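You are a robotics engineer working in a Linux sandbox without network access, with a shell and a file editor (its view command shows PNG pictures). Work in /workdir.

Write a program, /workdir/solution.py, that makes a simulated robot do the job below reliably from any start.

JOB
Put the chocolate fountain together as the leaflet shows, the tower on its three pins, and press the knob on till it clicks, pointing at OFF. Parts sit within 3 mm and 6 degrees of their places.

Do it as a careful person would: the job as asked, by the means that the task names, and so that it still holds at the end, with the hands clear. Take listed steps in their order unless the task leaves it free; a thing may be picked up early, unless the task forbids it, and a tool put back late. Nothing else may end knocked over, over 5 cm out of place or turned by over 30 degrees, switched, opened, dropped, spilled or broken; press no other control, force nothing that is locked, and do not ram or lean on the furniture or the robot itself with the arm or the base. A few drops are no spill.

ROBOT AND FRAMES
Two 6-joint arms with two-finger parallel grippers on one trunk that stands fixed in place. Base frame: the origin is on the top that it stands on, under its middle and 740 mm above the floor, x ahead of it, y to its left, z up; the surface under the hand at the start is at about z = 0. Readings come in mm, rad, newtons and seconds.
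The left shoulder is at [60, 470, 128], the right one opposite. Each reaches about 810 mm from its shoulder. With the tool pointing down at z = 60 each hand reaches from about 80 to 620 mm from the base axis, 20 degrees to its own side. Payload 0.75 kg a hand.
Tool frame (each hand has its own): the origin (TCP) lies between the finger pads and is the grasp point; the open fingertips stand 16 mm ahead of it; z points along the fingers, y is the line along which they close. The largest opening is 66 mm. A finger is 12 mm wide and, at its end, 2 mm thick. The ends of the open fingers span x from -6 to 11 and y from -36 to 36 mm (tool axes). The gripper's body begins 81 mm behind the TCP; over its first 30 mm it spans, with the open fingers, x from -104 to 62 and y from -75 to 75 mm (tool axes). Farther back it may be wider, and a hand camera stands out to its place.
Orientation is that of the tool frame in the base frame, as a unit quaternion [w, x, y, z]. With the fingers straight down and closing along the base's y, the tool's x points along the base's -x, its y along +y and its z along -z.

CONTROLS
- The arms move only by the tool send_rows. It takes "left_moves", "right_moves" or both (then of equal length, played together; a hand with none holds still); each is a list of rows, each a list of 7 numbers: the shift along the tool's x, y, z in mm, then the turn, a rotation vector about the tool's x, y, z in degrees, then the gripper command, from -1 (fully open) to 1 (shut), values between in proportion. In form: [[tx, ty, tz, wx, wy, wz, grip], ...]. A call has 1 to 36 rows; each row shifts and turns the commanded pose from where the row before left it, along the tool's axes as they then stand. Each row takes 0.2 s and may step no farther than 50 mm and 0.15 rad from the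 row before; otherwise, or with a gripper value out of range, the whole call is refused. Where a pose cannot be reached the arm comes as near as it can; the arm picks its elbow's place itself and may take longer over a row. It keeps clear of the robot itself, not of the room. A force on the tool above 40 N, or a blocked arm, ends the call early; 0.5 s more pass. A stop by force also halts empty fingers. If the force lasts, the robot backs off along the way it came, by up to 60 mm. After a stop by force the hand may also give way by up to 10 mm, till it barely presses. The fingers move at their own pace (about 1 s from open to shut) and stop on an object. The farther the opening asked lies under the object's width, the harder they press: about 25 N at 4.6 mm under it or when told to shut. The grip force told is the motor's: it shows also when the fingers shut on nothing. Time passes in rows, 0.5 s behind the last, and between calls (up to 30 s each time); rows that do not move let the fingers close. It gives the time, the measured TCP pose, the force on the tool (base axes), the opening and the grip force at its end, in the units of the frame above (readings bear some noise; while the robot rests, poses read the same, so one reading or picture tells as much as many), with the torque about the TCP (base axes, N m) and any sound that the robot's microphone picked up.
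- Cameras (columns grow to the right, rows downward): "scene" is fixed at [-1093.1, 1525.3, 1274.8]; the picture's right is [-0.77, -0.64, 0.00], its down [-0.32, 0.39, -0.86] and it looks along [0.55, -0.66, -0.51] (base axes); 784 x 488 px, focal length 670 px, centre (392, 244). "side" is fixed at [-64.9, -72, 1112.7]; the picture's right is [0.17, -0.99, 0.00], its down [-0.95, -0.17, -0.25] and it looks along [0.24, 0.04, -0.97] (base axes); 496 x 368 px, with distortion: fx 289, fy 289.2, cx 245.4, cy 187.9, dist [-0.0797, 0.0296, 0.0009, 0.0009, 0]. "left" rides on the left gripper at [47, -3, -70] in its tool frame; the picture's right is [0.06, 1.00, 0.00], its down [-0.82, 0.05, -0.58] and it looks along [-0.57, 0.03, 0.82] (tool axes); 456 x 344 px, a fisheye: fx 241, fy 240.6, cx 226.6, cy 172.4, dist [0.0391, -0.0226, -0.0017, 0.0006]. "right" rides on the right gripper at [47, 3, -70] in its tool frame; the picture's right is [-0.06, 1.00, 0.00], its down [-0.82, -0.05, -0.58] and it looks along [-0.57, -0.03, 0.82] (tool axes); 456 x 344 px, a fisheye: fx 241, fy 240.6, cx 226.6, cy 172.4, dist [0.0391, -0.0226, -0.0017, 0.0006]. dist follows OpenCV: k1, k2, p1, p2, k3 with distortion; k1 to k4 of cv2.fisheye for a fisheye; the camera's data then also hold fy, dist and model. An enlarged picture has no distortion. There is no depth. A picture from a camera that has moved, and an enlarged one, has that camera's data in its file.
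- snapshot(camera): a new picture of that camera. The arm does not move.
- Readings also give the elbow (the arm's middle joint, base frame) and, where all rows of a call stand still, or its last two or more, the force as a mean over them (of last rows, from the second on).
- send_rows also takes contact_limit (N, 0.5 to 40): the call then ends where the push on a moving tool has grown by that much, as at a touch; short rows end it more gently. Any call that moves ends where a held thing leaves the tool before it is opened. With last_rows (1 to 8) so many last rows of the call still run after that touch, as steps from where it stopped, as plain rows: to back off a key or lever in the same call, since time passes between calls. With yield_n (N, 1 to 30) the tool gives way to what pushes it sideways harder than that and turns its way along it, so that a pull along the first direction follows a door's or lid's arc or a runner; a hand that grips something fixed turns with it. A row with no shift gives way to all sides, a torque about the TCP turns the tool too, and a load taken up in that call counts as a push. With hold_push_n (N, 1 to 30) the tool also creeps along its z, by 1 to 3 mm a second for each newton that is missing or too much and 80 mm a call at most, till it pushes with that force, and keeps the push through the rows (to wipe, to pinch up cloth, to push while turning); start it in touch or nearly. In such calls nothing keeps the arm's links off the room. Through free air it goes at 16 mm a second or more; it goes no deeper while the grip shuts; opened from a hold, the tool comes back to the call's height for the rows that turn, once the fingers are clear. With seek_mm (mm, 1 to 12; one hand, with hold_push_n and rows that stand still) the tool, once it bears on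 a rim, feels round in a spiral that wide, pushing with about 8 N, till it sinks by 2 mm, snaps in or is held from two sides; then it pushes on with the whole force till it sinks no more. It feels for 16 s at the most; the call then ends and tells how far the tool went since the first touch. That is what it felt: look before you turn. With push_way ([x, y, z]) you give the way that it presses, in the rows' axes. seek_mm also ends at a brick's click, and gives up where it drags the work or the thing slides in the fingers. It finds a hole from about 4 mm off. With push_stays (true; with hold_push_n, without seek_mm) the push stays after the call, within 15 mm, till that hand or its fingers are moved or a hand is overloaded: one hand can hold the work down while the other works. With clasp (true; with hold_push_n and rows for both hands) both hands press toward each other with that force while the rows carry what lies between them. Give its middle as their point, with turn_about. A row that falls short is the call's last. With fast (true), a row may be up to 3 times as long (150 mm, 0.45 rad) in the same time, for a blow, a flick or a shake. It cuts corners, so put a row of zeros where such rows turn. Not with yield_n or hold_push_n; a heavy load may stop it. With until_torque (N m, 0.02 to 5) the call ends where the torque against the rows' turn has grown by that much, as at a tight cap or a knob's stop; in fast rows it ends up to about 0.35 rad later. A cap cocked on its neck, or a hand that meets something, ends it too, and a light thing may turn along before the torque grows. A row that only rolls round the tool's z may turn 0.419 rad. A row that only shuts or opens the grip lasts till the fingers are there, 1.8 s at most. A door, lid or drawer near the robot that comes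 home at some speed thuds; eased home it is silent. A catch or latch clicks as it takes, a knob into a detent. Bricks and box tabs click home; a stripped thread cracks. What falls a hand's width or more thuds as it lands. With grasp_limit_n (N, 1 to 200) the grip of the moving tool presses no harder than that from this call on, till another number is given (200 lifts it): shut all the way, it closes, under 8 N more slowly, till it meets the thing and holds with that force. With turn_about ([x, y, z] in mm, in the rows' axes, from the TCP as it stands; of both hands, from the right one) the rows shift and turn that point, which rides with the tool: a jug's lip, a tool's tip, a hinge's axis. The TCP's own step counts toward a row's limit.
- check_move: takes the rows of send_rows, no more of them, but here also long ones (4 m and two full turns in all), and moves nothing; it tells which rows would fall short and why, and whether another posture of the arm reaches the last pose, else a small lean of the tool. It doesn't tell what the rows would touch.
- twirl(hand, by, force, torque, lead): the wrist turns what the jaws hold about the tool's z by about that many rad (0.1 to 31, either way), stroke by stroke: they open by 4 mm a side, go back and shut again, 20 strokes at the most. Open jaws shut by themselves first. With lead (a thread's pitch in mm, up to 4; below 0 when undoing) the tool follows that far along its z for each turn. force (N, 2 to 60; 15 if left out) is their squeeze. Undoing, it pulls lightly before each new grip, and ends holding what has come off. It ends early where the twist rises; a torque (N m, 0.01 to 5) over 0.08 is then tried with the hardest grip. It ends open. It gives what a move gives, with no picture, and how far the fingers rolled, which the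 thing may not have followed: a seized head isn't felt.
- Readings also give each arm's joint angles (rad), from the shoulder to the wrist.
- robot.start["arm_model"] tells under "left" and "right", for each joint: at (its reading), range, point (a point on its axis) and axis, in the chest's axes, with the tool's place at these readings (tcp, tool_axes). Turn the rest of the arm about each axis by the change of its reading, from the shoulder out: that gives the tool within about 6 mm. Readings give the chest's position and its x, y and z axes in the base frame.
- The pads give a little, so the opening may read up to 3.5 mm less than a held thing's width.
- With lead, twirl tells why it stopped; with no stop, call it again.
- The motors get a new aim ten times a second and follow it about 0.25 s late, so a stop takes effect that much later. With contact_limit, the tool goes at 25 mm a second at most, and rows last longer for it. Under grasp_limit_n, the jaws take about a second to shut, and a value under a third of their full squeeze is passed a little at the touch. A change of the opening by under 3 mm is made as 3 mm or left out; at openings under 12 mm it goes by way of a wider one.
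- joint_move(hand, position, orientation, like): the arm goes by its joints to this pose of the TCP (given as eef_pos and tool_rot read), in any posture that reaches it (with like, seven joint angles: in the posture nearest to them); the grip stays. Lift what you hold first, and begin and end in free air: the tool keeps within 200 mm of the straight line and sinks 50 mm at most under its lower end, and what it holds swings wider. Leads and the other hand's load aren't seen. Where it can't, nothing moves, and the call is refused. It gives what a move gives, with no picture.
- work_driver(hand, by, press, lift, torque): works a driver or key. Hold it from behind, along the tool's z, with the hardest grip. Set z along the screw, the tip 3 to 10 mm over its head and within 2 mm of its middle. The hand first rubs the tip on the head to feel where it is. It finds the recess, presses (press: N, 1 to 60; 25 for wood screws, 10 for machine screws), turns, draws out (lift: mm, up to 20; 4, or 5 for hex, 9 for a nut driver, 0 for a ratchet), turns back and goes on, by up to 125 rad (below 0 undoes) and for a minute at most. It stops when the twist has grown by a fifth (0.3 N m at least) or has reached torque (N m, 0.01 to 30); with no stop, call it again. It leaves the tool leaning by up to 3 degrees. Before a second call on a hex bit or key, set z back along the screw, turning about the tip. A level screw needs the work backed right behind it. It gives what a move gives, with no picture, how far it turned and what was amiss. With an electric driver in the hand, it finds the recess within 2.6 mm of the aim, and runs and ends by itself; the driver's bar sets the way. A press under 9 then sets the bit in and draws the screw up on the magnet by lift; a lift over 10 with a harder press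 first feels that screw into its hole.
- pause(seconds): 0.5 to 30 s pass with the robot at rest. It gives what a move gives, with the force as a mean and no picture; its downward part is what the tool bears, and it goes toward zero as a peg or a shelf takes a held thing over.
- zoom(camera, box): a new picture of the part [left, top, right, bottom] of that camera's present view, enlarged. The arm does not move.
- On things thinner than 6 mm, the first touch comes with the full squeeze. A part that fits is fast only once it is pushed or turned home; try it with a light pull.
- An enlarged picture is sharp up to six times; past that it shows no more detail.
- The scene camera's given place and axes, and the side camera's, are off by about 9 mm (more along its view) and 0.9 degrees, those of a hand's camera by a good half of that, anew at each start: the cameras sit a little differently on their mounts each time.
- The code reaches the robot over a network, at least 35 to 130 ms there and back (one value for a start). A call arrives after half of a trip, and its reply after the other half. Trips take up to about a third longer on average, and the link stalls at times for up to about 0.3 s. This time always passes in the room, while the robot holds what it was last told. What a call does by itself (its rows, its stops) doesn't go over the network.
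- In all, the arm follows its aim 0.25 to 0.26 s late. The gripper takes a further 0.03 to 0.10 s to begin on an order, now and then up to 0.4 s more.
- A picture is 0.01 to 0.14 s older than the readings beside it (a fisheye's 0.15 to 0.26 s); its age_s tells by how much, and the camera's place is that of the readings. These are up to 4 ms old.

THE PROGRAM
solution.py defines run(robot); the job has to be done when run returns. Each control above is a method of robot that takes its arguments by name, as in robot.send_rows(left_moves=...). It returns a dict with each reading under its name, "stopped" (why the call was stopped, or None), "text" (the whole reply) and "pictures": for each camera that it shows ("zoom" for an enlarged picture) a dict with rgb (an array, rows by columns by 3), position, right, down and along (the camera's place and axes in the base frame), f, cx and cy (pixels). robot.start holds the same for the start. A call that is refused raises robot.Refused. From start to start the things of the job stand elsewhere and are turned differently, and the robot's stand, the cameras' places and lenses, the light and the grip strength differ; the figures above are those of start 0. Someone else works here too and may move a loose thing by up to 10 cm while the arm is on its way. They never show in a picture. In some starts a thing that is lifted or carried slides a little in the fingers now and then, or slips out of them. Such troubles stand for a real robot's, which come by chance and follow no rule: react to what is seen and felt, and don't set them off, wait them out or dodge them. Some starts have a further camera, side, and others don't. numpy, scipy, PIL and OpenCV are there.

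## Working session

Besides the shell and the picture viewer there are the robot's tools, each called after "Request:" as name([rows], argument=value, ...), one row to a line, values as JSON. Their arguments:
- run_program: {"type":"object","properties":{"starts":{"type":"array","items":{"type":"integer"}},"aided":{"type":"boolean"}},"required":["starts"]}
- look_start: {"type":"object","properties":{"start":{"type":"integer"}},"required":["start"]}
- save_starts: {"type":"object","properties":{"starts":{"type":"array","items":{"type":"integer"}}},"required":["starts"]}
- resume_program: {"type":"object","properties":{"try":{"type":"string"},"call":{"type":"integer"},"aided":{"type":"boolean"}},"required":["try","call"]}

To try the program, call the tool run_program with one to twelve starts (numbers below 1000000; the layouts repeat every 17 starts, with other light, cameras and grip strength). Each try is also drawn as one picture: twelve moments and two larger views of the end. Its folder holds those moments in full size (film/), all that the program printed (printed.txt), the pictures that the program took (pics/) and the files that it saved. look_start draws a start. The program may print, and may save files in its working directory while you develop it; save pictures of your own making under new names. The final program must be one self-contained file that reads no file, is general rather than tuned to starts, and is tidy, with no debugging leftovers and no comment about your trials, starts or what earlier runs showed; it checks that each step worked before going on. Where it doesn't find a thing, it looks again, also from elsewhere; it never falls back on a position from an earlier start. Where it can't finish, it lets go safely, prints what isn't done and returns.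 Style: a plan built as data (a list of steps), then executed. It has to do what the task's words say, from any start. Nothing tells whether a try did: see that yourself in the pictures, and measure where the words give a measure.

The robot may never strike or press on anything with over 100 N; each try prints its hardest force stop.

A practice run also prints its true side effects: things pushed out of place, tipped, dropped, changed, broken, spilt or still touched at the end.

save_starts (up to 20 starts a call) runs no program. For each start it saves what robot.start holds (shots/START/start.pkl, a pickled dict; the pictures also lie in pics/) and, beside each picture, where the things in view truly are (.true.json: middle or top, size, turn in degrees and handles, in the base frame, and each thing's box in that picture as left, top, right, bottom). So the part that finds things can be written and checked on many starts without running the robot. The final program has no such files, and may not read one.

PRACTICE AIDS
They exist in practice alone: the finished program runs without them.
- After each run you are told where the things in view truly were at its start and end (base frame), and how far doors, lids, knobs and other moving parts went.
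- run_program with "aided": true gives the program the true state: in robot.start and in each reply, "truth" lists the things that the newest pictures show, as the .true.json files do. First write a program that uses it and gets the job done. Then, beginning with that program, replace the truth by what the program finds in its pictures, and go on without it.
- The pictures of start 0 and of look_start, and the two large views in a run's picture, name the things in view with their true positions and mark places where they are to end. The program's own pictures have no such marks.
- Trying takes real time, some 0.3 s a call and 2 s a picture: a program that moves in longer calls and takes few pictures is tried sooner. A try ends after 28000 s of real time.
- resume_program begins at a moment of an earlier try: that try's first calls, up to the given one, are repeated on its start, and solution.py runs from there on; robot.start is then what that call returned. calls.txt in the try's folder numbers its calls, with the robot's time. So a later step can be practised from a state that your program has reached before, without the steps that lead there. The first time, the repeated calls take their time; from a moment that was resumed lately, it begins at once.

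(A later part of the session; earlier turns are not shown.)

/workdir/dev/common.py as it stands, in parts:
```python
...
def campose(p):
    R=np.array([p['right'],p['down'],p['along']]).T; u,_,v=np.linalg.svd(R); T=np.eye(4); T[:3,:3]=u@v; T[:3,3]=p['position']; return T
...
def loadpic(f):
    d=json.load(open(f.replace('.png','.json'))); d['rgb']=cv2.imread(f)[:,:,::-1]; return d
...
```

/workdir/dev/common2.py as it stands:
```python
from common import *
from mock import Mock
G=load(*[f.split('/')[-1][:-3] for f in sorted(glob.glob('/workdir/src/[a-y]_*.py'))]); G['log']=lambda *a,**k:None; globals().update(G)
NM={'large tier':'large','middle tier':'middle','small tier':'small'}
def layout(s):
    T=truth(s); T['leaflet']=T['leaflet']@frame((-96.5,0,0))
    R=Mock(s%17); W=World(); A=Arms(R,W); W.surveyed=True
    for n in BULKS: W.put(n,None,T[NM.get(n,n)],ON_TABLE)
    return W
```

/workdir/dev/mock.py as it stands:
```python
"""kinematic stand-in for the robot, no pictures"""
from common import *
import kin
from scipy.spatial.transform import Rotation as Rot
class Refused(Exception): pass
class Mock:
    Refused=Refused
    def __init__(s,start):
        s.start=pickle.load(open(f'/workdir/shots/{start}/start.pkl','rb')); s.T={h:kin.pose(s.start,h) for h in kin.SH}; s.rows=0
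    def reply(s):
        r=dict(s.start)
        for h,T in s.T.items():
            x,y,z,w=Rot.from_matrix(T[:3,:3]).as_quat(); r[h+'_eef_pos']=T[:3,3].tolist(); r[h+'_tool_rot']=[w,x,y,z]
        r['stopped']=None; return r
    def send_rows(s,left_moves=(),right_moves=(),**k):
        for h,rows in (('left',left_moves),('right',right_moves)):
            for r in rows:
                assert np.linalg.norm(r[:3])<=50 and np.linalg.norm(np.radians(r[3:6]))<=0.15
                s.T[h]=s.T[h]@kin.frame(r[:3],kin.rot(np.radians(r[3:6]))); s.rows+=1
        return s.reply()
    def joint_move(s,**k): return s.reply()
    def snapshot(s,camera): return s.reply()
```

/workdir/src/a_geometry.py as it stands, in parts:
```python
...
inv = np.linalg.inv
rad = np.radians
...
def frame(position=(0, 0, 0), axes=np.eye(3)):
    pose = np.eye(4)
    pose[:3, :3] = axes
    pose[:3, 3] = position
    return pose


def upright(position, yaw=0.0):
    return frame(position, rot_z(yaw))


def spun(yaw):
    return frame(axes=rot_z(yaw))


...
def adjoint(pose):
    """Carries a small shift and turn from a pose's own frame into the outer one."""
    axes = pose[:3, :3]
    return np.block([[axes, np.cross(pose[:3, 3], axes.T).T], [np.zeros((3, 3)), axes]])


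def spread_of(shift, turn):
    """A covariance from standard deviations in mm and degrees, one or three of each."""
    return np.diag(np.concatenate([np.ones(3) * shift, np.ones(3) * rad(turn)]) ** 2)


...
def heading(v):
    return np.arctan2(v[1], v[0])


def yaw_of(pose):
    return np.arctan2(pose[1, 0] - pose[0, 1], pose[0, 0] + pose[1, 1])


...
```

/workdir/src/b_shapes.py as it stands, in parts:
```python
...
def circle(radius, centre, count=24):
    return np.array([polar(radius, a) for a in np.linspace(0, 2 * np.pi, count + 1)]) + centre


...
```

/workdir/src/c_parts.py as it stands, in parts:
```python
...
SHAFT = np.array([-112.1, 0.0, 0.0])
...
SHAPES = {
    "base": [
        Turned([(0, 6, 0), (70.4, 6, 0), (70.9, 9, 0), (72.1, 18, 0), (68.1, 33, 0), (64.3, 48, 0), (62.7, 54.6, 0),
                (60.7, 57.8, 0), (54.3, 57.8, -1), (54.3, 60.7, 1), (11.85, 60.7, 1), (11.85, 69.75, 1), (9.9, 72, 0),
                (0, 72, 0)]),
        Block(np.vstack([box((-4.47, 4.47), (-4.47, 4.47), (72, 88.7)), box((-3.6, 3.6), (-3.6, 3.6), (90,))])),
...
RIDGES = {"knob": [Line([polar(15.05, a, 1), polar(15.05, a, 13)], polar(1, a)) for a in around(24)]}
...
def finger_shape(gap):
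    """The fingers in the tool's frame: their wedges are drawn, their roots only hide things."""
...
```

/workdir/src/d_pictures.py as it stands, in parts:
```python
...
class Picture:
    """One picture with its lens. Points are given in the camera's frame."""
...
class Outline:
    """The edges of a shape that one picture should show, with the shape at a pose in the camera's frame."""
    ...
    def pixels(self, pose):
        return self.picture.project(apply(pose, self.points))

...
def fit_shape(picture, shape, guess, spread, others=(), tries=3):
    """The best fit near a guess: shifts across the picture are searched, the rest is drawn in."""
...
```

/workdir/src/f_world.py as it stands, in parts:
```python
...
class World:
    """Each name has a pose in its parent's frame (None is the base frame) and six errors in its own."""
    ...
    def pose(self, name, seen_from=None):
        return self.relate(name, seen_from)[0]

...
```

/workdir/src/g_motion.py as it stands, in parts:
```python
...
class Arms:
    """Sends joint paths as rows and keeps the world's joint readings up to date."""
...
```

```bash
cd /workdir; cp old/final_050.py solution.py; grep -n "knob" src/c_parts.py; cat dev/run.py
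```

```text
## 01:45 UTC
old/final_048.py (src old/src_048): 11/12 on 621-632 (626 failed: base not recognised at auger). old/final_033.py: 17/17.
45:    "knob": [
50:RIDGES = {"knob": [Line([polar(15.05, a, 1), polar(15.05, a, 13)], polar(1, a)) for a in around(24)]}
73:    "knob": [drum((14.5, 0), (14.5, 17))],
import pickle,time,base64,traceback,os
np.set_printoptions(precision=2,suppress=True,linewidth=200)
class Counting:
    def __init__(s,robot,n=0): s.robot,s.n,s.start,s.Refused,s.t=robot,n,robot.start,robot.Refused,0
    def __getattr__(s,k):
        def f(**a):
            r=getattr(s.robot,k)(**a); s.n+=1; s.t=r.get('time_s',s.t)
            extra={x:y for x,y in r.items() if not x.startswith(("left_","right_","chest")) and "allow a turn" not in x and x not in('text','pictures','time_s','stops so far') and not x.startswith('stopped in') and y}
            tr=extra.pop('truth',None)
            if extra: log('REPLY',k,extra)
            if tr and DEV.get('part'):
                for t in (tr['things'] if isinstance(tr,dict) else tr):
                    if DEV['part'].split()[0] in t['name'] and 'stand' not in t['name']: log('TRUE',t['name'],t['centre'],t['yaw'])
            if k in('send_rows','joint_move') and DEV.get('trace'): log('POSE',k,r[DEV['trace']+'_eef_pos'],round(np.degrees(heading(read_pose(r,DEV['trace'])[:3,1])),1),r[DEV['trace']+'_ft_force'],r[DEV['trace']+'_finger_gap'])
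            return r
        return f
DEV=dict(robot=None,k=0)
def keep(name,x):
    with open(name,'ab') as f: pickle.dump(x,f)
def log(*a,fit=None,data=None):
    if data is not None: return keep('moves.pkl',dict(data,n=DEV['robot'].n))
    line=' '.join(f'{x:.2f}' if isinstance(x,(float,np.floating)) else str(x) for x in a)
    if fit is not None and DEV.get('draw',True) and DEV.get('surveyed'):
        DEV['k']+=1; pic=fit.picture; im=pic.rgb.copy()
        for pose,col in ((fit.guess,(0,120,255)),(fit.pose,(0,255,0))):
            o=Outline(pic,fit.shape,pose,fit.others,6)
            for u,v in o.pixels(pose): cv2.circle(im,(int(round(u*8)),int(round(v*8))),4,col,-1,cv2.LINE_AA,3)
        cv2.putText(im,f"{DEV['k']} {a[1]} {fit.match:.2f}",(3,14),0,0.45,(0,255,255),1,cv2.LINE_AA)
        key=lambda sh: next((n for n in SHAPES if SHAPES[n][0] is sh[0]),None) or (2*(sh[0].corners[:,1].min()+0.2),len(sh))
        keep('fits.pkl',dict(k=DEV['k'],name=a[1],kind=a[0],side=a[2] if a[0]=='measure' else None,jpg=cv2.imencode('.jpg',pic.rgb,[cv2.IMWRITE_JPEG_QUALITY,97])[1],f=pic.f,centre=pic.centre,bend=pic.bend,pose=fit.pose,guess=fit.guess,prior=fit.prior,match=fit.match,others=[(key(sh),P) for sh,P in fit.others]))
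        os.makedirs('fits',exist_ok=True); cv2.imwrite(f"fits/{DEV['k']:03d}.jpg",im[:,:,::-1]); line+=f" #{DEV['k']}"
    if a[0]=='measure' and a[3] and a[6]<12: line='. '+line
    with open('log.txt','a') as f: f.write(f"{DEV['robot'].n} {line}\n")
def dump(w,k):
    a=dict(w.arms.__dict__); [a.pop(x) for x in('robot','world')]; a['reply']={x:y for x,y in a['reply'].items() if x!='pictures'}
    e={x:y for x,y in w.eyes.__dict__.items() if x not in('robot','world','arms','lens')}
    lens={s:{x:y for x,y in p.__dict__.items() if x not in('rgb','levels')} for s,p in w.eyes.lens.items()}
    o={x:y for x,y in w.__dict__.items() if x not in('robot','world','arms','eyes')}; o['grasp']=None
    pickle.dump(dict(n=w.robot.n,k=k,world=w.world.__dict__,arms=a,eyes=e,lens=lens,own=o),open(f'state{k}.pkl','wb'))
    log('STATE',k,'t',w.robot.t,'cpu',time.process_time())
def restore(robot,st):
    def new(c,d): o=c.__new__(c); o.__dict__.update(d); return o
    W=new(World,st['world']); A=new(Arms,dict(st['arms'],robot=robot,world=W))
    E=new(Eyes,dict(st['eyes'],robot=robot,world=W,arms=A,lens={s:new(Picture,d) for s,d in st['lens'].items()}))
    return new(Worker,dict(st['own'],robot=robot,world=W,arms=A,eyes=E))
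def scene(w,point,half):
    if 'scene' not in DEV: DEV['scene']=w.robot.snapshot(camera='scene')['pictures']['scene']
    p=DEV['scene']; d=point-p['position']; u=p['cx']+p['f']*(d@p['right'])/(d@p['along']); v=p['cy']+p['f']*(d@p['down'])/(d@p['along'])
    return w.robot.zoom(camera='scene',box=[int(u-half),int(v-half),int(u+half),int(v+half)])['pictures']['zoom']['rgb']
def run(robot):
    st=pickle.load(open(RESUME,'rb')) if RESUME else None
    R=DEV['robot']=Counting(robot,st['n'] if st else 0)
    w=None; todo=PLAN
    try:
        if st: w=restore(R,st)
        else: w=Worker(R); w.survey()
        DEV['surveyed']=True
        for k in range(min(st['k'],7) if st else 0,LAST):
            todo=PLAN[k:]; DEV['part']=PLAN[k].part; dump(w,k); w.carry_out(PLAN[k]); log('RESULT',PLAN[k].part,*w.off_seat(PLAN[k]))
        dump(w,LAST)
        todo=w.inspect() if LAST==8 else []
    except Exception:
        log(traceback.format_exc()); print(traceback.format_exc().splitlines()[-1][:200])
    if w: w.retire(todo)
    if todo: print('NOT DONE',[s.part for s in todo])
```

```bash
cd /workdir; grep -l "turning" runs/*/log.txt; for f in $(grep -l "turning" runs/*/log.txt); do echo == $f; grep -nE "turning|TRUE.*knob|heard|RESULT knob|TROUBLE|move knob" $f | tail -22 | cut -c1-170; done | head -150; grep -h "RESULT knob" runs/*/log.txt | tail -40
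```

```text
runs/023_start206/log.txt
runs/024_start208/log.txt
== runs/023_start206/log.txt
2:350 move knob left 2.70 base [-112.1    0.    30.3] [ 0.37 -0.19 -0.91]
10:362 turning -4.17
11:363 REPLY send_rows {'heard': 'pop'}
14:364 turning -0.22
17:365 turning -0.33
18:366 REPLY send_rows {'heard': 'snap'}
20:370 RESULT knob [ 0.07 -0.55 -0.1 ] 0.98 0.03
== runs/024_start208/log.txt
383:341 move knob left 3.21 base [-112.1    0.    30.3] [-0.1  -0.41 -0.91]
405:374 REPLY send_rows {'heard': 'snap'}
411:379 move knob left 3.13 base [-112.1    0.    30.3] [ 0.38 -0.14 -0.91]
419:390 turning 2.26
422:392 turning 1.46
423:393 REPLY send_rows {'heard': 'pop'}
426:394 turning 0.18
427:395 REPLY send_rows {'heard': 'snap'}
429:399 RESULT knob [ 0.49  0.09 -0.17] 0.88 1.42
329 RESULT knob [ 0.05 -0.1  -0.53] 0.86 0.19
405 RESULT knob [-0.15 -0.06 -0.51] 1.10 1.14
353 RESULT knob [-0.02 -0.28 -0.43] 2.15 0.55
353 RESULT knob [ 0.13  0.03 -0.63] 0.63 0.15
349 RESULT knob [-0.36 -0.01 -0.32] 0.98 0.54
357 RESULT knob [-0.39 -0.01 -0.51] 0.80 0.23
328 RESULT knob [-0.07 -0.05 -0.43] 0.89 0.93
353 RESULT knob [-0.27 -0.01 -0.33] 0.98 1.01
359 RESULT knob [ 0.05 -0.12 -0.5 ] 1.36 1.31
340 RESULT knob [ 0.11 -0.26 -0.55] 1.27 0.54
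414 RESULT knob [ 0.2  -0.08 -0.58] 0.75 0.43
499 RESULT knob [-0.09  0.05 -0.46] 0.94 0.67
373 RESULT knob [ 0.04 -0.14 -0.56] 1.04 0.32
398 RESULT knob [-0.03 -0.38 -0.45] 2.14 0.47
402 RESULT knob [-0.2  -0.24 -0.23] 1.67 0.23
370 RESULT knob [-0.32  0.02 -0.53] 0.76 0.06
434 RESULT knob [-0.25 -0.14 -0.67] 0.83 2.80
404 RESULT knob [ 0.13  0.02 -0.42] 1.12 2.27
357 RESULT knob [ 0.01 -0.14 -0.58] 1.61 0.82
404 RESULT knob [-0.04 -0.02 -0.45] 0.55 0.42
396 RESULT knob [-0.02 -0.2  -0.55] 0.58 0.03
460 RESULT knob [-0.11 -0.29 -0.71] 0.71 0.73
393 RESULT knob [-0.01 -0.29 -0.56] 0.62 1.66
424 RESULT knob [-0.11 -0.03 -0.36] 0.59 0.62
394 RESULT knob [ 0.18 -0.17 -0.69] 0.82 1.16
415 RESULT knob [ 0.   -0.18 -0.48] 0.94 1.41
392 RESULT knob [-0.12  0.08 -0.49] 0.69 2.72
622 RESULT knob [-0.36  0.07 -0.52] 1.00 2.19
488 RESULT knob [ 0.02 -0.17 -0.6 ] 0.75 1.01
450 RESULT knob [ 0.12  0.03 -0.49] 0.89 1.89
424 RESULT knob [-0.24 -0.06 -0.61] 0.78 1.38
386 RESULT knob [ 0.05 -0.01 -0.59] 0.76 1.98
396 RESULT knob [-0.01 -0.1  -0.55] 0.64 0.46
409 RESULT knob [ 0.07  0.21 -0.55] 0.68 2.02
443 RESULT knob [ 0.03  0.27 -0.52] 0.56 3.26
760 RESULT knob [246.88 321.13 -31.44] 0.95 79.54
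379 RESULT knob [ 0.29  0.05 -0.58] 0.59 0.54
620 RESULT knob [104.3  440.99 -16.68] 90.02 2.05
572 RESULT knob [ -5.91 213.94 -15.87] 89.94 149.83
522 RESULT knob [-0.4  -0.05 -0.61] 0.73 2.16
```

```bash
cd /workdir; for r in runs/048_start624 runs/048_start632 runs/051_start646 runs/051_start656; do echo == $r; cat $r/printed.txt; tail -75 $r/calls.txt | awk '{printf "%s:%s ", $1, substr($4,1,4)} END {print ""}'; done; sed -n 40,52p src/c_parts.py; ls runs | grep -E "start(3|20|37|54|105|224|241|309|411|428|445|462|479|496|513|530|547|564|581|598|615|632)$" | tr '\n' ' '
```

```text
== runs/048_start624
basin: the left arm stopped short: stopped in row 10 (left hand): the held thing left the tool; the commanded pose is now the measured one
knob: the knob has slid too far in the fingers
The fountain is put together.
331:send 332:send 333:zoom 334:send 335:send 336:zoom 337:zoom 338:zoom 339:paus 340:send 341:zoom 342:send 343:send 344:send 345:zoom 346:zoom 347:send 348:zoom 349:zoom 350:send 351:send 352:zoom 353:zoom 354:send 355:send 356:zoom 357:send 358:zoom 359:send 360:send 361:zoom 362:send 363:send 364:zoom 365:send 366:send 367:send 368:send 369:zoom 370:zoom 371:zoom 372:send 373:zoom 374:zoom 375:zoom 376:zoom 377:send 378:send 379:send 380:zoom 381:zoom 382:zoom 383:zoom 384:send 385:zoom 386:zoom 387:zoom 388:zoom 389:join 390:zoom 391:zoom 392:zoom 393:zoom 394:send 395:send 396:send 397:zoom 398:zoom 399:zoom 400:zoom 401:send 402:zoom 403:send 404:send 405:send 
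== runs/048_start632
knob: the knob has slid too far in the fingers
knob: the knob has slid too far in the fingers
The fountain is put together.
389:send 390:zoom 391:send 392:send 393:send 394:send 395:snap 396:zoom 397:zoom 398:paus 399:send 400:zoom 401:send 402:send 403:send 404:send 405:send 406:snap 407:send 408:snap 409:send 410:send 411:zoom 412:zoom 413:send 414:send 415:zoom 416:send 417:zoom 418:send 419:send 420:send 421:send 422:zoom 423:send 424:send 425:zoom 426:send 427:send 428:send 429:send 430:send 431:snap 432:zoom 433:zoom 434:send 435:snap 436:zoom 437:zoom 438:send 439:send 440:send 441:send 442:send 443:send 444:send 445:snap 446:zoom 447:zoom 448:send 449:snap 450:zoom 451:zoom 452:send 453:send 454:send 455:zoom 456:zoom 457:zoom 458:send 459:send 460:zoom 461:send 462:send 463:send 
== runs/051_start646
basin: the basin is not where it was
knob: the left arm cannot reach along its line
The fountain is put together.
314:zoom 315:send 316:send 317:send 318:snap 319:zoom 320:send 321:send 322:send 323:send 324:send 325:send 326:snap 327:zoom 328:send 329:snap 330:zoom 331:send 332:send 333:zoom 334:zoom 335:send 336:send 337:zoom 338:zoom 339:send 340:send 341:send 342:zoom 343:send 344:zoom 345:send 346:send 347:send 348:zoom 349:send 350:send 351:zoom 352:send 353:send 354:send 355:send 356:zoom 357:zoom 358:zoom 359:zoom 360:send 361:zoom 362:zoom 363:zoom 364:zoom 365:send 366:send 367:send 368:send 369:zoom 370:zoom 371:zoom 372:zoom 373:send 374:zoom 375:zoom 376:zoom 377:zoom 378:join 379:zoom 380:zoom 381:zoom 382:zoom 383:send 384:send 385:send 386:zoom 387:send 388:send 
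== runs/051_start656
knob: the left arm cannot reach along its line
The fountain is put together.
329:zoom 330:zoom 331:zoom 332:zoom 333:send 334:send 335:send 336:send 337:zoom 338:zoom 339:zoom 340:zoom 341:send 342:zoom 343:zoom 344:zoom 345:zoom 346:join 347:paus 348:send 349:zoom 350:send 351:send 352:send 353:zoom 354:zoom 355:send 356:zoom 357:zoom 358:send 359:send 360:zoom 361:zoom 362:send 363:send 364:zoom 365:send 366:zoom 367:send 368:zoom 369:send 370:send 371:zoom 372:send 373:send 374:send 375:zoom 376:zoom 377:zoom 378:send 379:zoom 380:zoom 381:zoom 382:zoom 383:send 384:zoom 385:zoom 386:zoom 387:zoom 388:send 389:zoom 390:zoom 391:zoom 392:zoom 393:send 394:send 395:send 396:zoom 397:zoom 398:zoom 399:zoom 400:send 401:zoom 402:send 403:send 
    "middle tier": tier(50, 22.5, 34),
    "small tier": tier(39, 19.5, 30),
    "crown": [
        Turned([(16, 0, 0), (19.5, 0, 1), (19.5, 14, 0), (29, 28, 1), (27.1, 28, 1), (11.9, 15.2, 1), (11.9, 12, -1),
                (16, 12, -1)])],
    "knob": [
        Turned([(0, 0, 0), (14.6, 0, 1), (14.95, 13, 0), (14.25, 17, 1), (0, 17, 0)]),
        Line([(-13.8, 1.25, 17.6), (-2, 1.25, 17.6), (-2, -1.25, 17.6), (-13.8, -1.25, 17.6), (-13.8, 1.25, 17.6)]),
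        Line(circle(3.15, -0.2 * UP), -UP)],
}
RIDGES = {"knob": [Line([polar(15.05, a, 1), polar(15.05, a, 13)], polar(1, a)) for a in around(24)]}

STAND_HEIGHT = 12.0
003_start3 009_start3 013_start105 025_start224 026_start224 027_start224 028_start241 029_start309 030_start309 033_start411 034_start309 035_start428 035_start445 035_start462 035_start479 035_start496 038_start513 038_start530 038_start547 041_start530 041_start564 041_start581 041_start598 044_start598 045_start564 045_start581 045_start615 046_start564 048_start632 
```

```bash
cd /workdir; cat > solution.py <<'E'
import numpy as np
from scipy.spatial.transform import Rotation
def run(robot):
    r=robot.pause(seconds=1)
    def show(k,r):
        t=r.get('truth'); t=(t['things'] if isinstance(t,dict) else t) or []
        print(k,r['left_eef_pos'],r['left_ft_force'],r['left_finger_gap'],r.get('heard'),r['stopped'],[(x['name'][9:],np.round(x['centre'],1).tolist(),round(x['yaw'],1)) for x in t if x['name'][9:] in('knob','base')])
    show(-1,r)
    w,x,y,z=r['left_tool_rot']; up=Rotation.from_quat([x,y,z,w]).as_matrix().T@[0,0,1]
    for k in range(9):
        r=robot.send_rows(left_moves=[[*np.round(2*up,1).tolist(),0,0,0,1]]+[[0,0,0,0,0,0,1]]*2)
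        show(k,r)
E
```

```text
(no output)
```

Request:
resume_program(try="051_start649", call=414, aided=true)

```text
start 649: the program ran to its end; ended at 841 s after 10 calls; force stops 0; side effects: fountain knob is still touched; picture: runs/054_start649/film.png
truly, at the start (base frame, mm): fountain basin middle [191.0, 312.0, 17.0], turned 172.0 degrees; fountain auger middle [356.0, 250.0, 92.0], turned -70.0 degrees; fountain tower middle [448.0, 374.0, 83.0], turned 73.0 degrees; large fountain tier middle [144.0, -57.0, 19.0], turned 173.0 degrees; middle fountain tier middle [289.0, -104.0, 17.0], turned -77.0 degrees; small fountain tier middle [-6.0, -144.0, 15.0], turned 162.0 degrees; fountain crown middle [116.0, -331.0, 14.0], turned 98.0 degrees; fountain knob middle [47.0, 212.0, 9.0], turned 50.0 degrees; auger stand middle [356.0, 250.0, 13.0], turned -70.0 degrees; fountain base middle [223.0, 100.0, 45.0], turned -90.0 degrees; leaflet middle [514.0, -267.0, 133.0], turned -87.0 degrees
truly, at the end (base frame, mm): fountain basin middle [260.0, 99.0, 79.0], turned 151.0 degrees; fountain tower middle [260.0, 99.0, 157.0], turned 31.0 degrees; large fountain tier middle [260.0, 98.0, 131.0], turned 125.0 degrees; middle fountain tier middle [260.0, 99.0, 171.0], turned -114.0 degrees; small fountain tier middle [260.0, 99.0, 207.0], turned 103.0 degrees; fountain crown middle [260.0, 99.0, 242.0], turned -12.0 degrees; fountain knob middle [149.0, 100.0, 51.0], turned -94.0 degrees; fountain base middle [223.0, 100.0, 45.0], turned -90.0 degrees; auger stand middle [355.0, 250.0, 13.0], turned -70.0 degrees; leaflet middle [514.0, -267.0, 133.0], turned -87.0 degrees
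-1 [142.1, 107.6, 52.4] [-3.3, 3.8, 0.6] 27.0 snap None [('knob', [149.0, 99.0, 39.0], -94.0), ('base', [223.0, 99.0, 45.0], -90.0)]
0 [141.7, 107.8, 51.9] [-2.0, 4.7, -0.2] 27.0 None None [('knob', [148.0, 99.0, 39.0], -94.0), ('base', [223.0, 99.0, 45.0], -90.0)]
1 [141.7, 107.8, 51.9] [-3.4, 1.1, -2.6] 27.0 None None [('knob', [148.0, 99.0, 39.0], -94.0), ('base', [223.0, 99.0, 45.0], -90.0)]
2 [141.8, 107.8, 51.9] [-0.5, -0.1, -5.5] 27.0 None None [('knob', [148.0, 99.0, 39.0], -94.0), ('base', [223.0, 99.0, 45.0], -90.0)]
3 [141.6, 108.7, 52.0] [0.3, -7.4, -9.8] 27.0 None None [('knob', [148.0, 100.0, 39.0], -94.0), ('base', [223.0, 100.0, 45.0], -90.0)]
4 [141.8, 108.6, 55.2] [-1.4, -0.3, -4.8] 27.0 pop None [('knob', [148.0, 100.0, 42.0], -94.0), ('base', [223.0, 100.0, 45.0], -90.0)]
5 [142.1, 109.2, 57.4] [-1.7, 0.7, -9.5] 27.0 None None [('knob', [148.0, 101.0, 45.0], -94.0), ('base', [223.0, 100.0, 45.0], -90.0)]
6 [142.0, 109.0, 59.3] [-2.7, -0.4, -9.2] 27.0 None None [('knob', [148.0, 101.0, 46.0], -94.0), ('base', [223.0, 100.0, 45.0], -90.0)]
7 [142.4, 109.0, 61.1] [-2.3, 0.1, -10.2] 27.0 None None [('knob', [148.0, 101.0, 48.0], -94.0), ('base', [223.0, 100.0, 45.0], -90.0)]
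8 [143.0, 108.9, 63.9] [-0.8, -0.4, -8.9] 27.0 None None [('knob', [149.0, 100.0, 51.0], -94.0), ('base', [223.0, 100.0, 45.0], -90.0)]
```

```bash
cd /workdir; cp old/final_050.py solution.py; for r in 045_start564 045_start581 045_start615 046_start564 041_start581 041_start598 041_start530; do echo == $r; ls runs/$r | tr '\n' ' '; grep -E "STATE 7|RESULT knob|TRUE.*knob" runs/$r/log.txt | tail -3; done
```

```text
== 045_start564
calls.txt film film.png fits fits.pkl log.txt moves.pkl pics printed.txt solution.py state0.pkl state1.pkl state2.pkl state3.pkl state4.pkl state5.pkl state6.pkl == 045_start581
calls.txt film film.png fits fits.pkl log.txt moves.pkl pics printed.txt solution.py state0.pkl state1.pkl state2.pkl state3.pkl state4.pkl state5.pkl state6.pkl == 045_start615
calls.txt film film.png fits fits.pkl log.txt moves.pkl pics printed.txt solution.py state0.pkl state1.pkl state2.pkl state3.pkl state4.pkl state5.pkl state6.pkl == 046_start564
calls.txt film film.png fits fits.pkl log.txt moves.pkl pics printed.txt solution.py state6.pkl state7.pkl state8.pkl 314 STATE 7 t 599.00 cpu 5.76
379 RESULT knob [ 0.29  0.05 -0.58] 0.59 0.54
== 041_start581
calls.txt film film.png fits fits.pkl log.txt moves.pkl pics printed.txt solution.py state0.pkl state1.pkl state2.pkl state3.pkl state4.pkl state5.pkl state6.pkl state7.pkl 328 STATE 7 t 608.00 cpu 34.06
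== 041_start598
calls.txt film film.png fits fits.pkl log.txt moves.pkl pics printed.txt solution.py state0.pkl state1.pkl state2.pkl state3.pkl state4.pkl state5.pkl == 041_start530
calls.txt film film.png fits fits.pkl log.txt moves.pkl pics printed.txt solution.py state0.pkl state1.pkl state2.pkl state3.pkl state4.pkl state5.pkl state6.pkl state7.pkl state8.pkl 369 STATE 7 t 714.20 cpu 46.12
443 RESULT knob [ 0.03  0.27 -0.52] 0.56 3.26
```

```bash
cd /workdir/dev; cat > t53.py <<'E'
from common2 import *
import os
np.set_printoptions(precision=2,suppress=True,linewidth=200)
d='/workdir/runs/051_start649/pics/'
W=layout(649); R=Mock(3); W2=World(); A=Arms(R,W2); mount=W2.local['left camera']
base=upright((260,100,0),0)
print(W.pose('base').round(1))
base=W.pose('base'); ims=[]
corr=np.eye(4)
for i,h in ((435,0),(442,0),(429,0),(425,1),(419,16),(450,0),(455,0),(457,0),(459,0)):
    p=loadpic(d+f'{i}_zoom.png'); pic=Picture(p); cam=corr@campose(p)
    fingers=[(finger_shape(27 if i not in(435,442,450) else 33.4),inv(mount))]
    g=inv(cam)@base; a=adjoint(inv(g)); 
    sp=a@spread_of(6,2.5)@a.T if i==435 else a@spread_of(2,0.7)@a.T
    knob=frame((*SHAFT[:2],30.3+h))
    f=fit_shape(pic,SHAPES['base'],g,sp,fingers+[(SHAPES['knob'],g@knob)],6)
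    f=fit_shape(pic,SHAPES['base'],f.pose,a@spread_of(1.5,0.7)@a.T,fingers+[(SHAPES['knob'],f.pose@knob)],3)
    corr=base@inv(f.pose)@inv(campose(p))
    out=[]
    for shape,nm in ((SHAPES['knob']+RIDGES['knob'],'all'),(SHAPES['knob'],'noridge')):
      res=[]
      for yaw in (-9,-6,-3,0,3,6):
        k=fit_shape(pic,shape,f.pose@knob@spun(rad(yaw)),spread_of([2,2,2],[2,2,3]),fingers,3)
        res.append((round(k.match,2),round(np.degrees(yaw_of(inv(f.pose)@k.pose)),1),k))
      out.append([(float(a),float(b)) for a,b,_ in res])
      if nm=='all': best=max(res,key=lambda r:r[0])[2]
    print(i,round(f.match,2),f.count,np.degrees(heading((inv(f.pose))[:3,2])).round(1),*out,sep='\n   ')
    im=cv2.resize(pic.rgb,None,fx=1.5,fy=1.5)
    for ft in (f,best):
        for u,v in Outline(pic,ft.shape,ft.pose,ft.others,8).pixels(ft.pose): cv2.circle(im,(int((u+.5)*1.5),int((v+.5)*1.5)),1,(0,255,0),-1)
    ims.append(cv2.resize(im,(530,530))[:,:,::-1])
cv2.imwrite('/workdir/v/k649b.png',np.vstack([np.hstack(ims[k:k+3]) for k in (0,3,6)]))
E
OMP_NUM_THREADS=1 python t53.py; sed -n '/STATE 7/,$p' ../runs/041_start530/log.txt | cut -c1-190 | grep -vE "measure (basin|auger|tower|large|middle|small|crown)" | head -70
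```

```text
[[  1.   0.   0. 260.]
 [  0.   1.   0. 100.]
 [  0.   0.   1.   0.]
 [  0.   0.   0.   1.]]
435
   0.85
   187
   -79.9
   [(0.76, -5.5), (0.75, -5.4), (0.76, -5.2), (0.76, -5.1), (0.74, 9.5), (0.74, 9.6)]
   [(0.74, -9.3), (0.75, -6.5), (0.74, -4.3), (0.73, -0.8), (0.72, 3.0), (0.71, 5.9)]
442
   0.77
   154
   -83.9
   [(0.67, -6.1), (0.68, -6.0), (0.68, -5.9), (0.53, 6.3), (0.66, 8.9), (0.66, 8.9)]
   [(0.65, -9.4), (0.62, -5.2), (0.63, -3.3), (0.63, -1.3), (0.61, 0.9), (0.6, 5.7)]
429
   0.83
   107
   -80.0
   [(0.77, -1.4), (0.77, -1.1), (0.77, -0.9), (0.77, -0.7), (0.77, -0.5), (0.78, -0.4)]
   [(0.76, -8.9), (0.76, -5.9), (0.77, -3.0), (0.77, 0.0), (0.77, 2.9), (0.76, 5.9)]
425
   0.82
   101
   -79.7
   [(0.77, -15.2), (0.77, -1.1), (0.78, -0.9), (0.78, -0.7), (0.78, -0.5), (0.77, 13.6)]
   [(0.77, -8.9), (0.77, -5.9), (0.77, -3.0), (0.78, 0.0), (0.78, 3.0), (0.77, 5.9)]
419
   0.76
   142
   -78.0
   [(0.76, -13.3), (0.64, -3.7), (0.62, -2.8), (0.75, 1.2), (0.76, 1.4), (0.76, 1.6)]
   [(0.66, -8.5), (0.73, -5.9), (0.74, -2.9), (0.74, 0.0), (0.66, 3.1), (0.74, 5.9)]
450
   0.63
   97
   -84.5
   [(0.76, -5.9), (0.74, -5.8), (0.74, -5.8), (0.74, -5.7), (0.75, 9.0), (0.74, 9.1)]
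   [(0.71, -9.0), (0.71, -6.0), (0.71, -3.0), (0.72, -0.0), (0.72, 3.0), (0.72, 6.0)]
455
   0.8
   119
   -83.6
   [(0.68, -10.9), (0.69, -4.6), (0.68, -4.3), (0.69, -4.1), (0.67, 3.9), (0.69, 10.0)]
   [(0.7, -9.0), (0.71, -6.0), (0.7, -3.0), (0.64, -0.0), (0.72, 3.0), (0.65, 6.0)]
457
   0.78
   111
   -78.9
   [(0.76, -5.7), (0.77, -5.3), (0.77, -5.1), (0.76, -4.9), (0.76, -4.7), (0.76, 9.6)]
   [(0.72, -9.0), (0.73, -6.1), (0.7, -3.1), (0.74, -0.1), (0.72, 2.9), (0.74, 5.9)]
459
   0.71
   102
   -76.1
   [(0.77, -5.5), (0.77, -5.2), (0.77, -5.0), (0.77, -4.8), (0.78, 9.4), (0.78, 9.7)]
   [(0.75, -9.0), (0.78, -6.0), (0.77, -3.0), (0.77, -0.0), (0.78, 2.9), (0.77, 5.9)]
369 STATE 7 t 714.20 cpu 46.12
372 . measure knob left True 0.59 176 2.00 [ 1.38 -0.9  -1.03 -0.43 -0.16  0.02] #266
373 turn knob left [0.09 0.08 0.1  0.08 0.1  0.14 0.1  0.08 0.1  0.1  0.17 0.29 0.78 0.88 0.93 0.92 0.84 0.33 0.09 0.09 0.13 0.1  0.04 0.04 0.02 0.02 0.02 0.02 0.02 0.02 0.03 0.09 0.08 0.09 
373 . measure knob left True 0.64 338 1.20 [ 0.07  0.61 -0.83  0.    0.22  0.55] #268
373 move knob left 18.74 None [505. 440.   0.] [-0.42 -0.07 -0.91]
376 . measure knob left True 0.67 266 2.50 [-0.78  0.75 -1.09  0.16  0.26 -0.33] #269
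378 . measure knob left True 0.67 273 1.60 [-0.27  0.51 -0.95  0.16  0.17 -0.06] #270
380 . measure knob left True 0.71 265 1.00 [ 0.22  0.5  -0.55  0.15 -0.06  0.21] #271
381 gap knob 27.90 28.60
383 . calm knob 0.68 0.68 0.35 [ 0.58  0.22 -0.32 -0.5  -0.2   0.19]
383 . measure knob left True 0.68 247 0.30 [ 0.56  0.21 -0.3  -0.43 -0.17  0.2 ] #272
383 hold knob 4.61 0.50
386 SLID knob 0.54 0.60 25.01 [ 0.37  0.67 -3.68  2.75 -1.38 -0.37]
386 SWINGS knob 0 [0.65 0.6  0.55 0.54 0.58 0.54 0.43 0.58 0.54 0.36 0.58 0.53 0.4  0.38 0.53 0.39 0.3  0.35 0.26 0.58 0.35 0.54 0.45 0.3  0.4  0.48 0.26 0.34]
386 . measure knob left True 0.60 194 1.00 [ 0.37  0.67 -3.68  2.75 -1.38 -0.37] #273
387 roll knob left [-0.03  0.37  0.95  0.99  0.95  0.38  0.23] 20 0.99 0.97 #274
387 look True [-1.35  1.37 38.8   2.79 -0.9   1.06] 27.70
387 hold knob 9.01 0.52
389 . calm knob 0.61 0.61 1.09 [-0.11 -0.05 -0.08 -0.45  1.04 -1.47]
389 SWINGS knob 0 [0.66 0.61 0.59 0.5  0.49 0.46 0.41 0.59 0.58 0.32 0.52 0.44 0.41 0.43 0.4  0.41 0.47 0.56 0.28 0.6  0.39 0.58 0.43 0.46 0.37 0.38 0.26 0.36]
389 . measure knob left True 0.61 198 1.10 [-0.05 -0.   -0.08 -0.29  0.61 -1.43] #275
390 roll knob left [-0.03  0.42  0.94  0.99  0.96  0.36  0.25] 20 0.99 0.35 #276
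390 look True [-0.2   0.92 -0.67 -0.03  0.36 -1.  ] 27.70
393 . measure knob left True 0.55 226 1.20 [-0.28 -0.49  0.86  0.68 -2.06 -0.86] #277
394 roll knob left [0.11 0.66 0.86 0.91 0.89 0.27 0.13] 21 0.91 -0.32 #278
394 look True [-0.28  0.87 -0.09  0.58 -1.32 -2.92] 40.70
394 move knob left 9.43 base [-112.1    0.    30.3] [-0.03 -0.83 -0.55]
398 . measure knob left True 0.65 274 3.40 [ 0.33 -0.5  -0.54  0.33  1.32  1.39] #279
400 . measure knob left True 0.61 285 1.30 [0.31 0.39 0.2  0.47 0.24 0.13] #280
405 . measure knob left True 0.71 284 0.80 [-0.01  0.16 -0.19 -0.33 -0.18  0.07] #281
406 gap knob 27.70 28.60
408 . calm knob 0.71 0.71 0.43 [-0.05 -0.08  0.18 -0.95 -0.4  -0.03]
408 . measure knob left True 0.71 254 0.40 [-0.05 -0.06  0.18 -0.9  -0.38 -0.02] #282
408 hold knob 4.15 0.02
414 . calm knob 0.69 0.68 0.43 [-0.13  0.37 -0.02  0.4  -0.22 -0.54]
414 . measure knob left True 0.69 206 0.40 [-0.09  0.26 -0.01  0.15 -0.18 -0.35] #283
414 . measure base left True 0.81 135 3.90 [ 0.41  0.23  0.21 -0.7  -0.22 -0.12] #284
415 roll knob left [ 0.73  0.82  0.85  0.9  -0.01  0.76  0.77] 21 0.90 0.20 #285
416 . measure base right True 0.87 24 0.10 [ 0.35 -0.06 -0.26 -0.03 -0.09 -0.02] #286
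416 . measure knob right True 0.64 108 1.40 [ 0.12  0.3   0.2   0.1   0.03 -4.8 ] #287
417 roll knob right [0.4  0.59 0.75 0.78 0.76 0.43 0.39] 25 0.78 1.27 #288
417 look True [-7.4  45.48 31.06  0.66  0.3  -2.87] 27.70
417 hold knob 4.24 -0.03
419 . calm knob 0.71 0.70 0.86 [ -0.05   0.39  -0.04   0.68   0.42 -11.81]
419 . measure knob left True 0.71 206 0.90 [-0.05  0.12 -0.03  0.2   0.02  2.54] #289
419 . measure base left True 0.68 99 3.70 [ 0.15 -0.77  0.33 -0.67 -0.18  0.18] #290
420 roll knob left [0.72 0.8  0.87 0.9  0.81 0.74 0.75] 21 0.90 -0.07 #291
421 . measure base right True 0.80 130 0.80 [-0.66  0.48  0.01 -0.04 -0.07  0.05] #292
421 . measure knob right True 0.49 120 2.80 [ 0.04  1.32  0.62  0.03 -0.12  0.52] #293
422 roll knob right [0.15 0.44 0.48 0.5  0.49 0.26 0.2 ] 16 0.50 -0.58 #294
422 look True [ 0.53  2.53 15.38  0.42  0.35  2.46] 27.70
424 at gate [ 0.32  0.22 14.05 -0.06  0.11  0.18]
426 . calm knob 0.72 0.72 0.24 [ 0.01 -0.31 -0.1   0.18  0.18  0.46]
426 . measure knob left True 0.72 205 0.20 [-0.   -0.25 -0.07  0.1   0.14  0.46] #295
426 . measure base left True 0.64 89 4.10 [ 0.25 -0.26  0.61 -0.7  -0.13 -0.02] #296
427 roll knob left [0.75 0.82 0.88 0.91 0.82 0.73 0.75] 21 0.91 -0.02 #297
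428 . measure base right True 0.79 182 1.20 [-0.41  0.29  0.01  0.13 -0.23  0.19] #298
428 . measure knob right True 0.55 127 0.40 [-0.01  0.42 -0.09 -0.15 -0.01  1.01] #299
429 roll knob right [-0.    0.31  0.39  0.39  0.24  0.15  0.23] 12 0.39 -0.85 #300
429 look True [-0.35  0.5   6.86  0.43  0.27  1.53] 27.70
431 . calm knob 0.71 0.72 0.65 [ 0.14 -0.39 -0.16  0.51 -0.02 -0.48]
431 . measure knob left True 0.71 203 0.70 [ 0.14 -0.31 -0.12  0.32 -0.01 -0.35] #301
431 . measure base left True 0.57 86 0.80 [-0.08  0.15 -0.39 -0.04 -0.16  0.18] #302
432 roll knob left [0.77 0.82 0.9  0.91 0.83 0.76 0.77] 21 0.91 -0.08 #303
433 . measure base right True 0.78 201 1.10 [-0.32  0.19  0.19  0.07 -0.12  0.25] #304
433 . measure knob right True 0.57 125 0.50 [-0.4  -0.16 -0.16 -0.08  0.13  0.39] #305
434 roll knob right [-0.   -0.    0.21  0.14  0.17  0.15  0.2 ] 10 0.14 4.70 #306
434 look True [ 0.17  0.27  0.7   0.06  0.04 -0.24] 27.70
437 REPLY send_rows {'heard': 'snap'}
440 . measure knob left True 0.76 247 1.90 [ 1.06 -2.32  0.75 -0.14 -1.22 -3.15] #307
```

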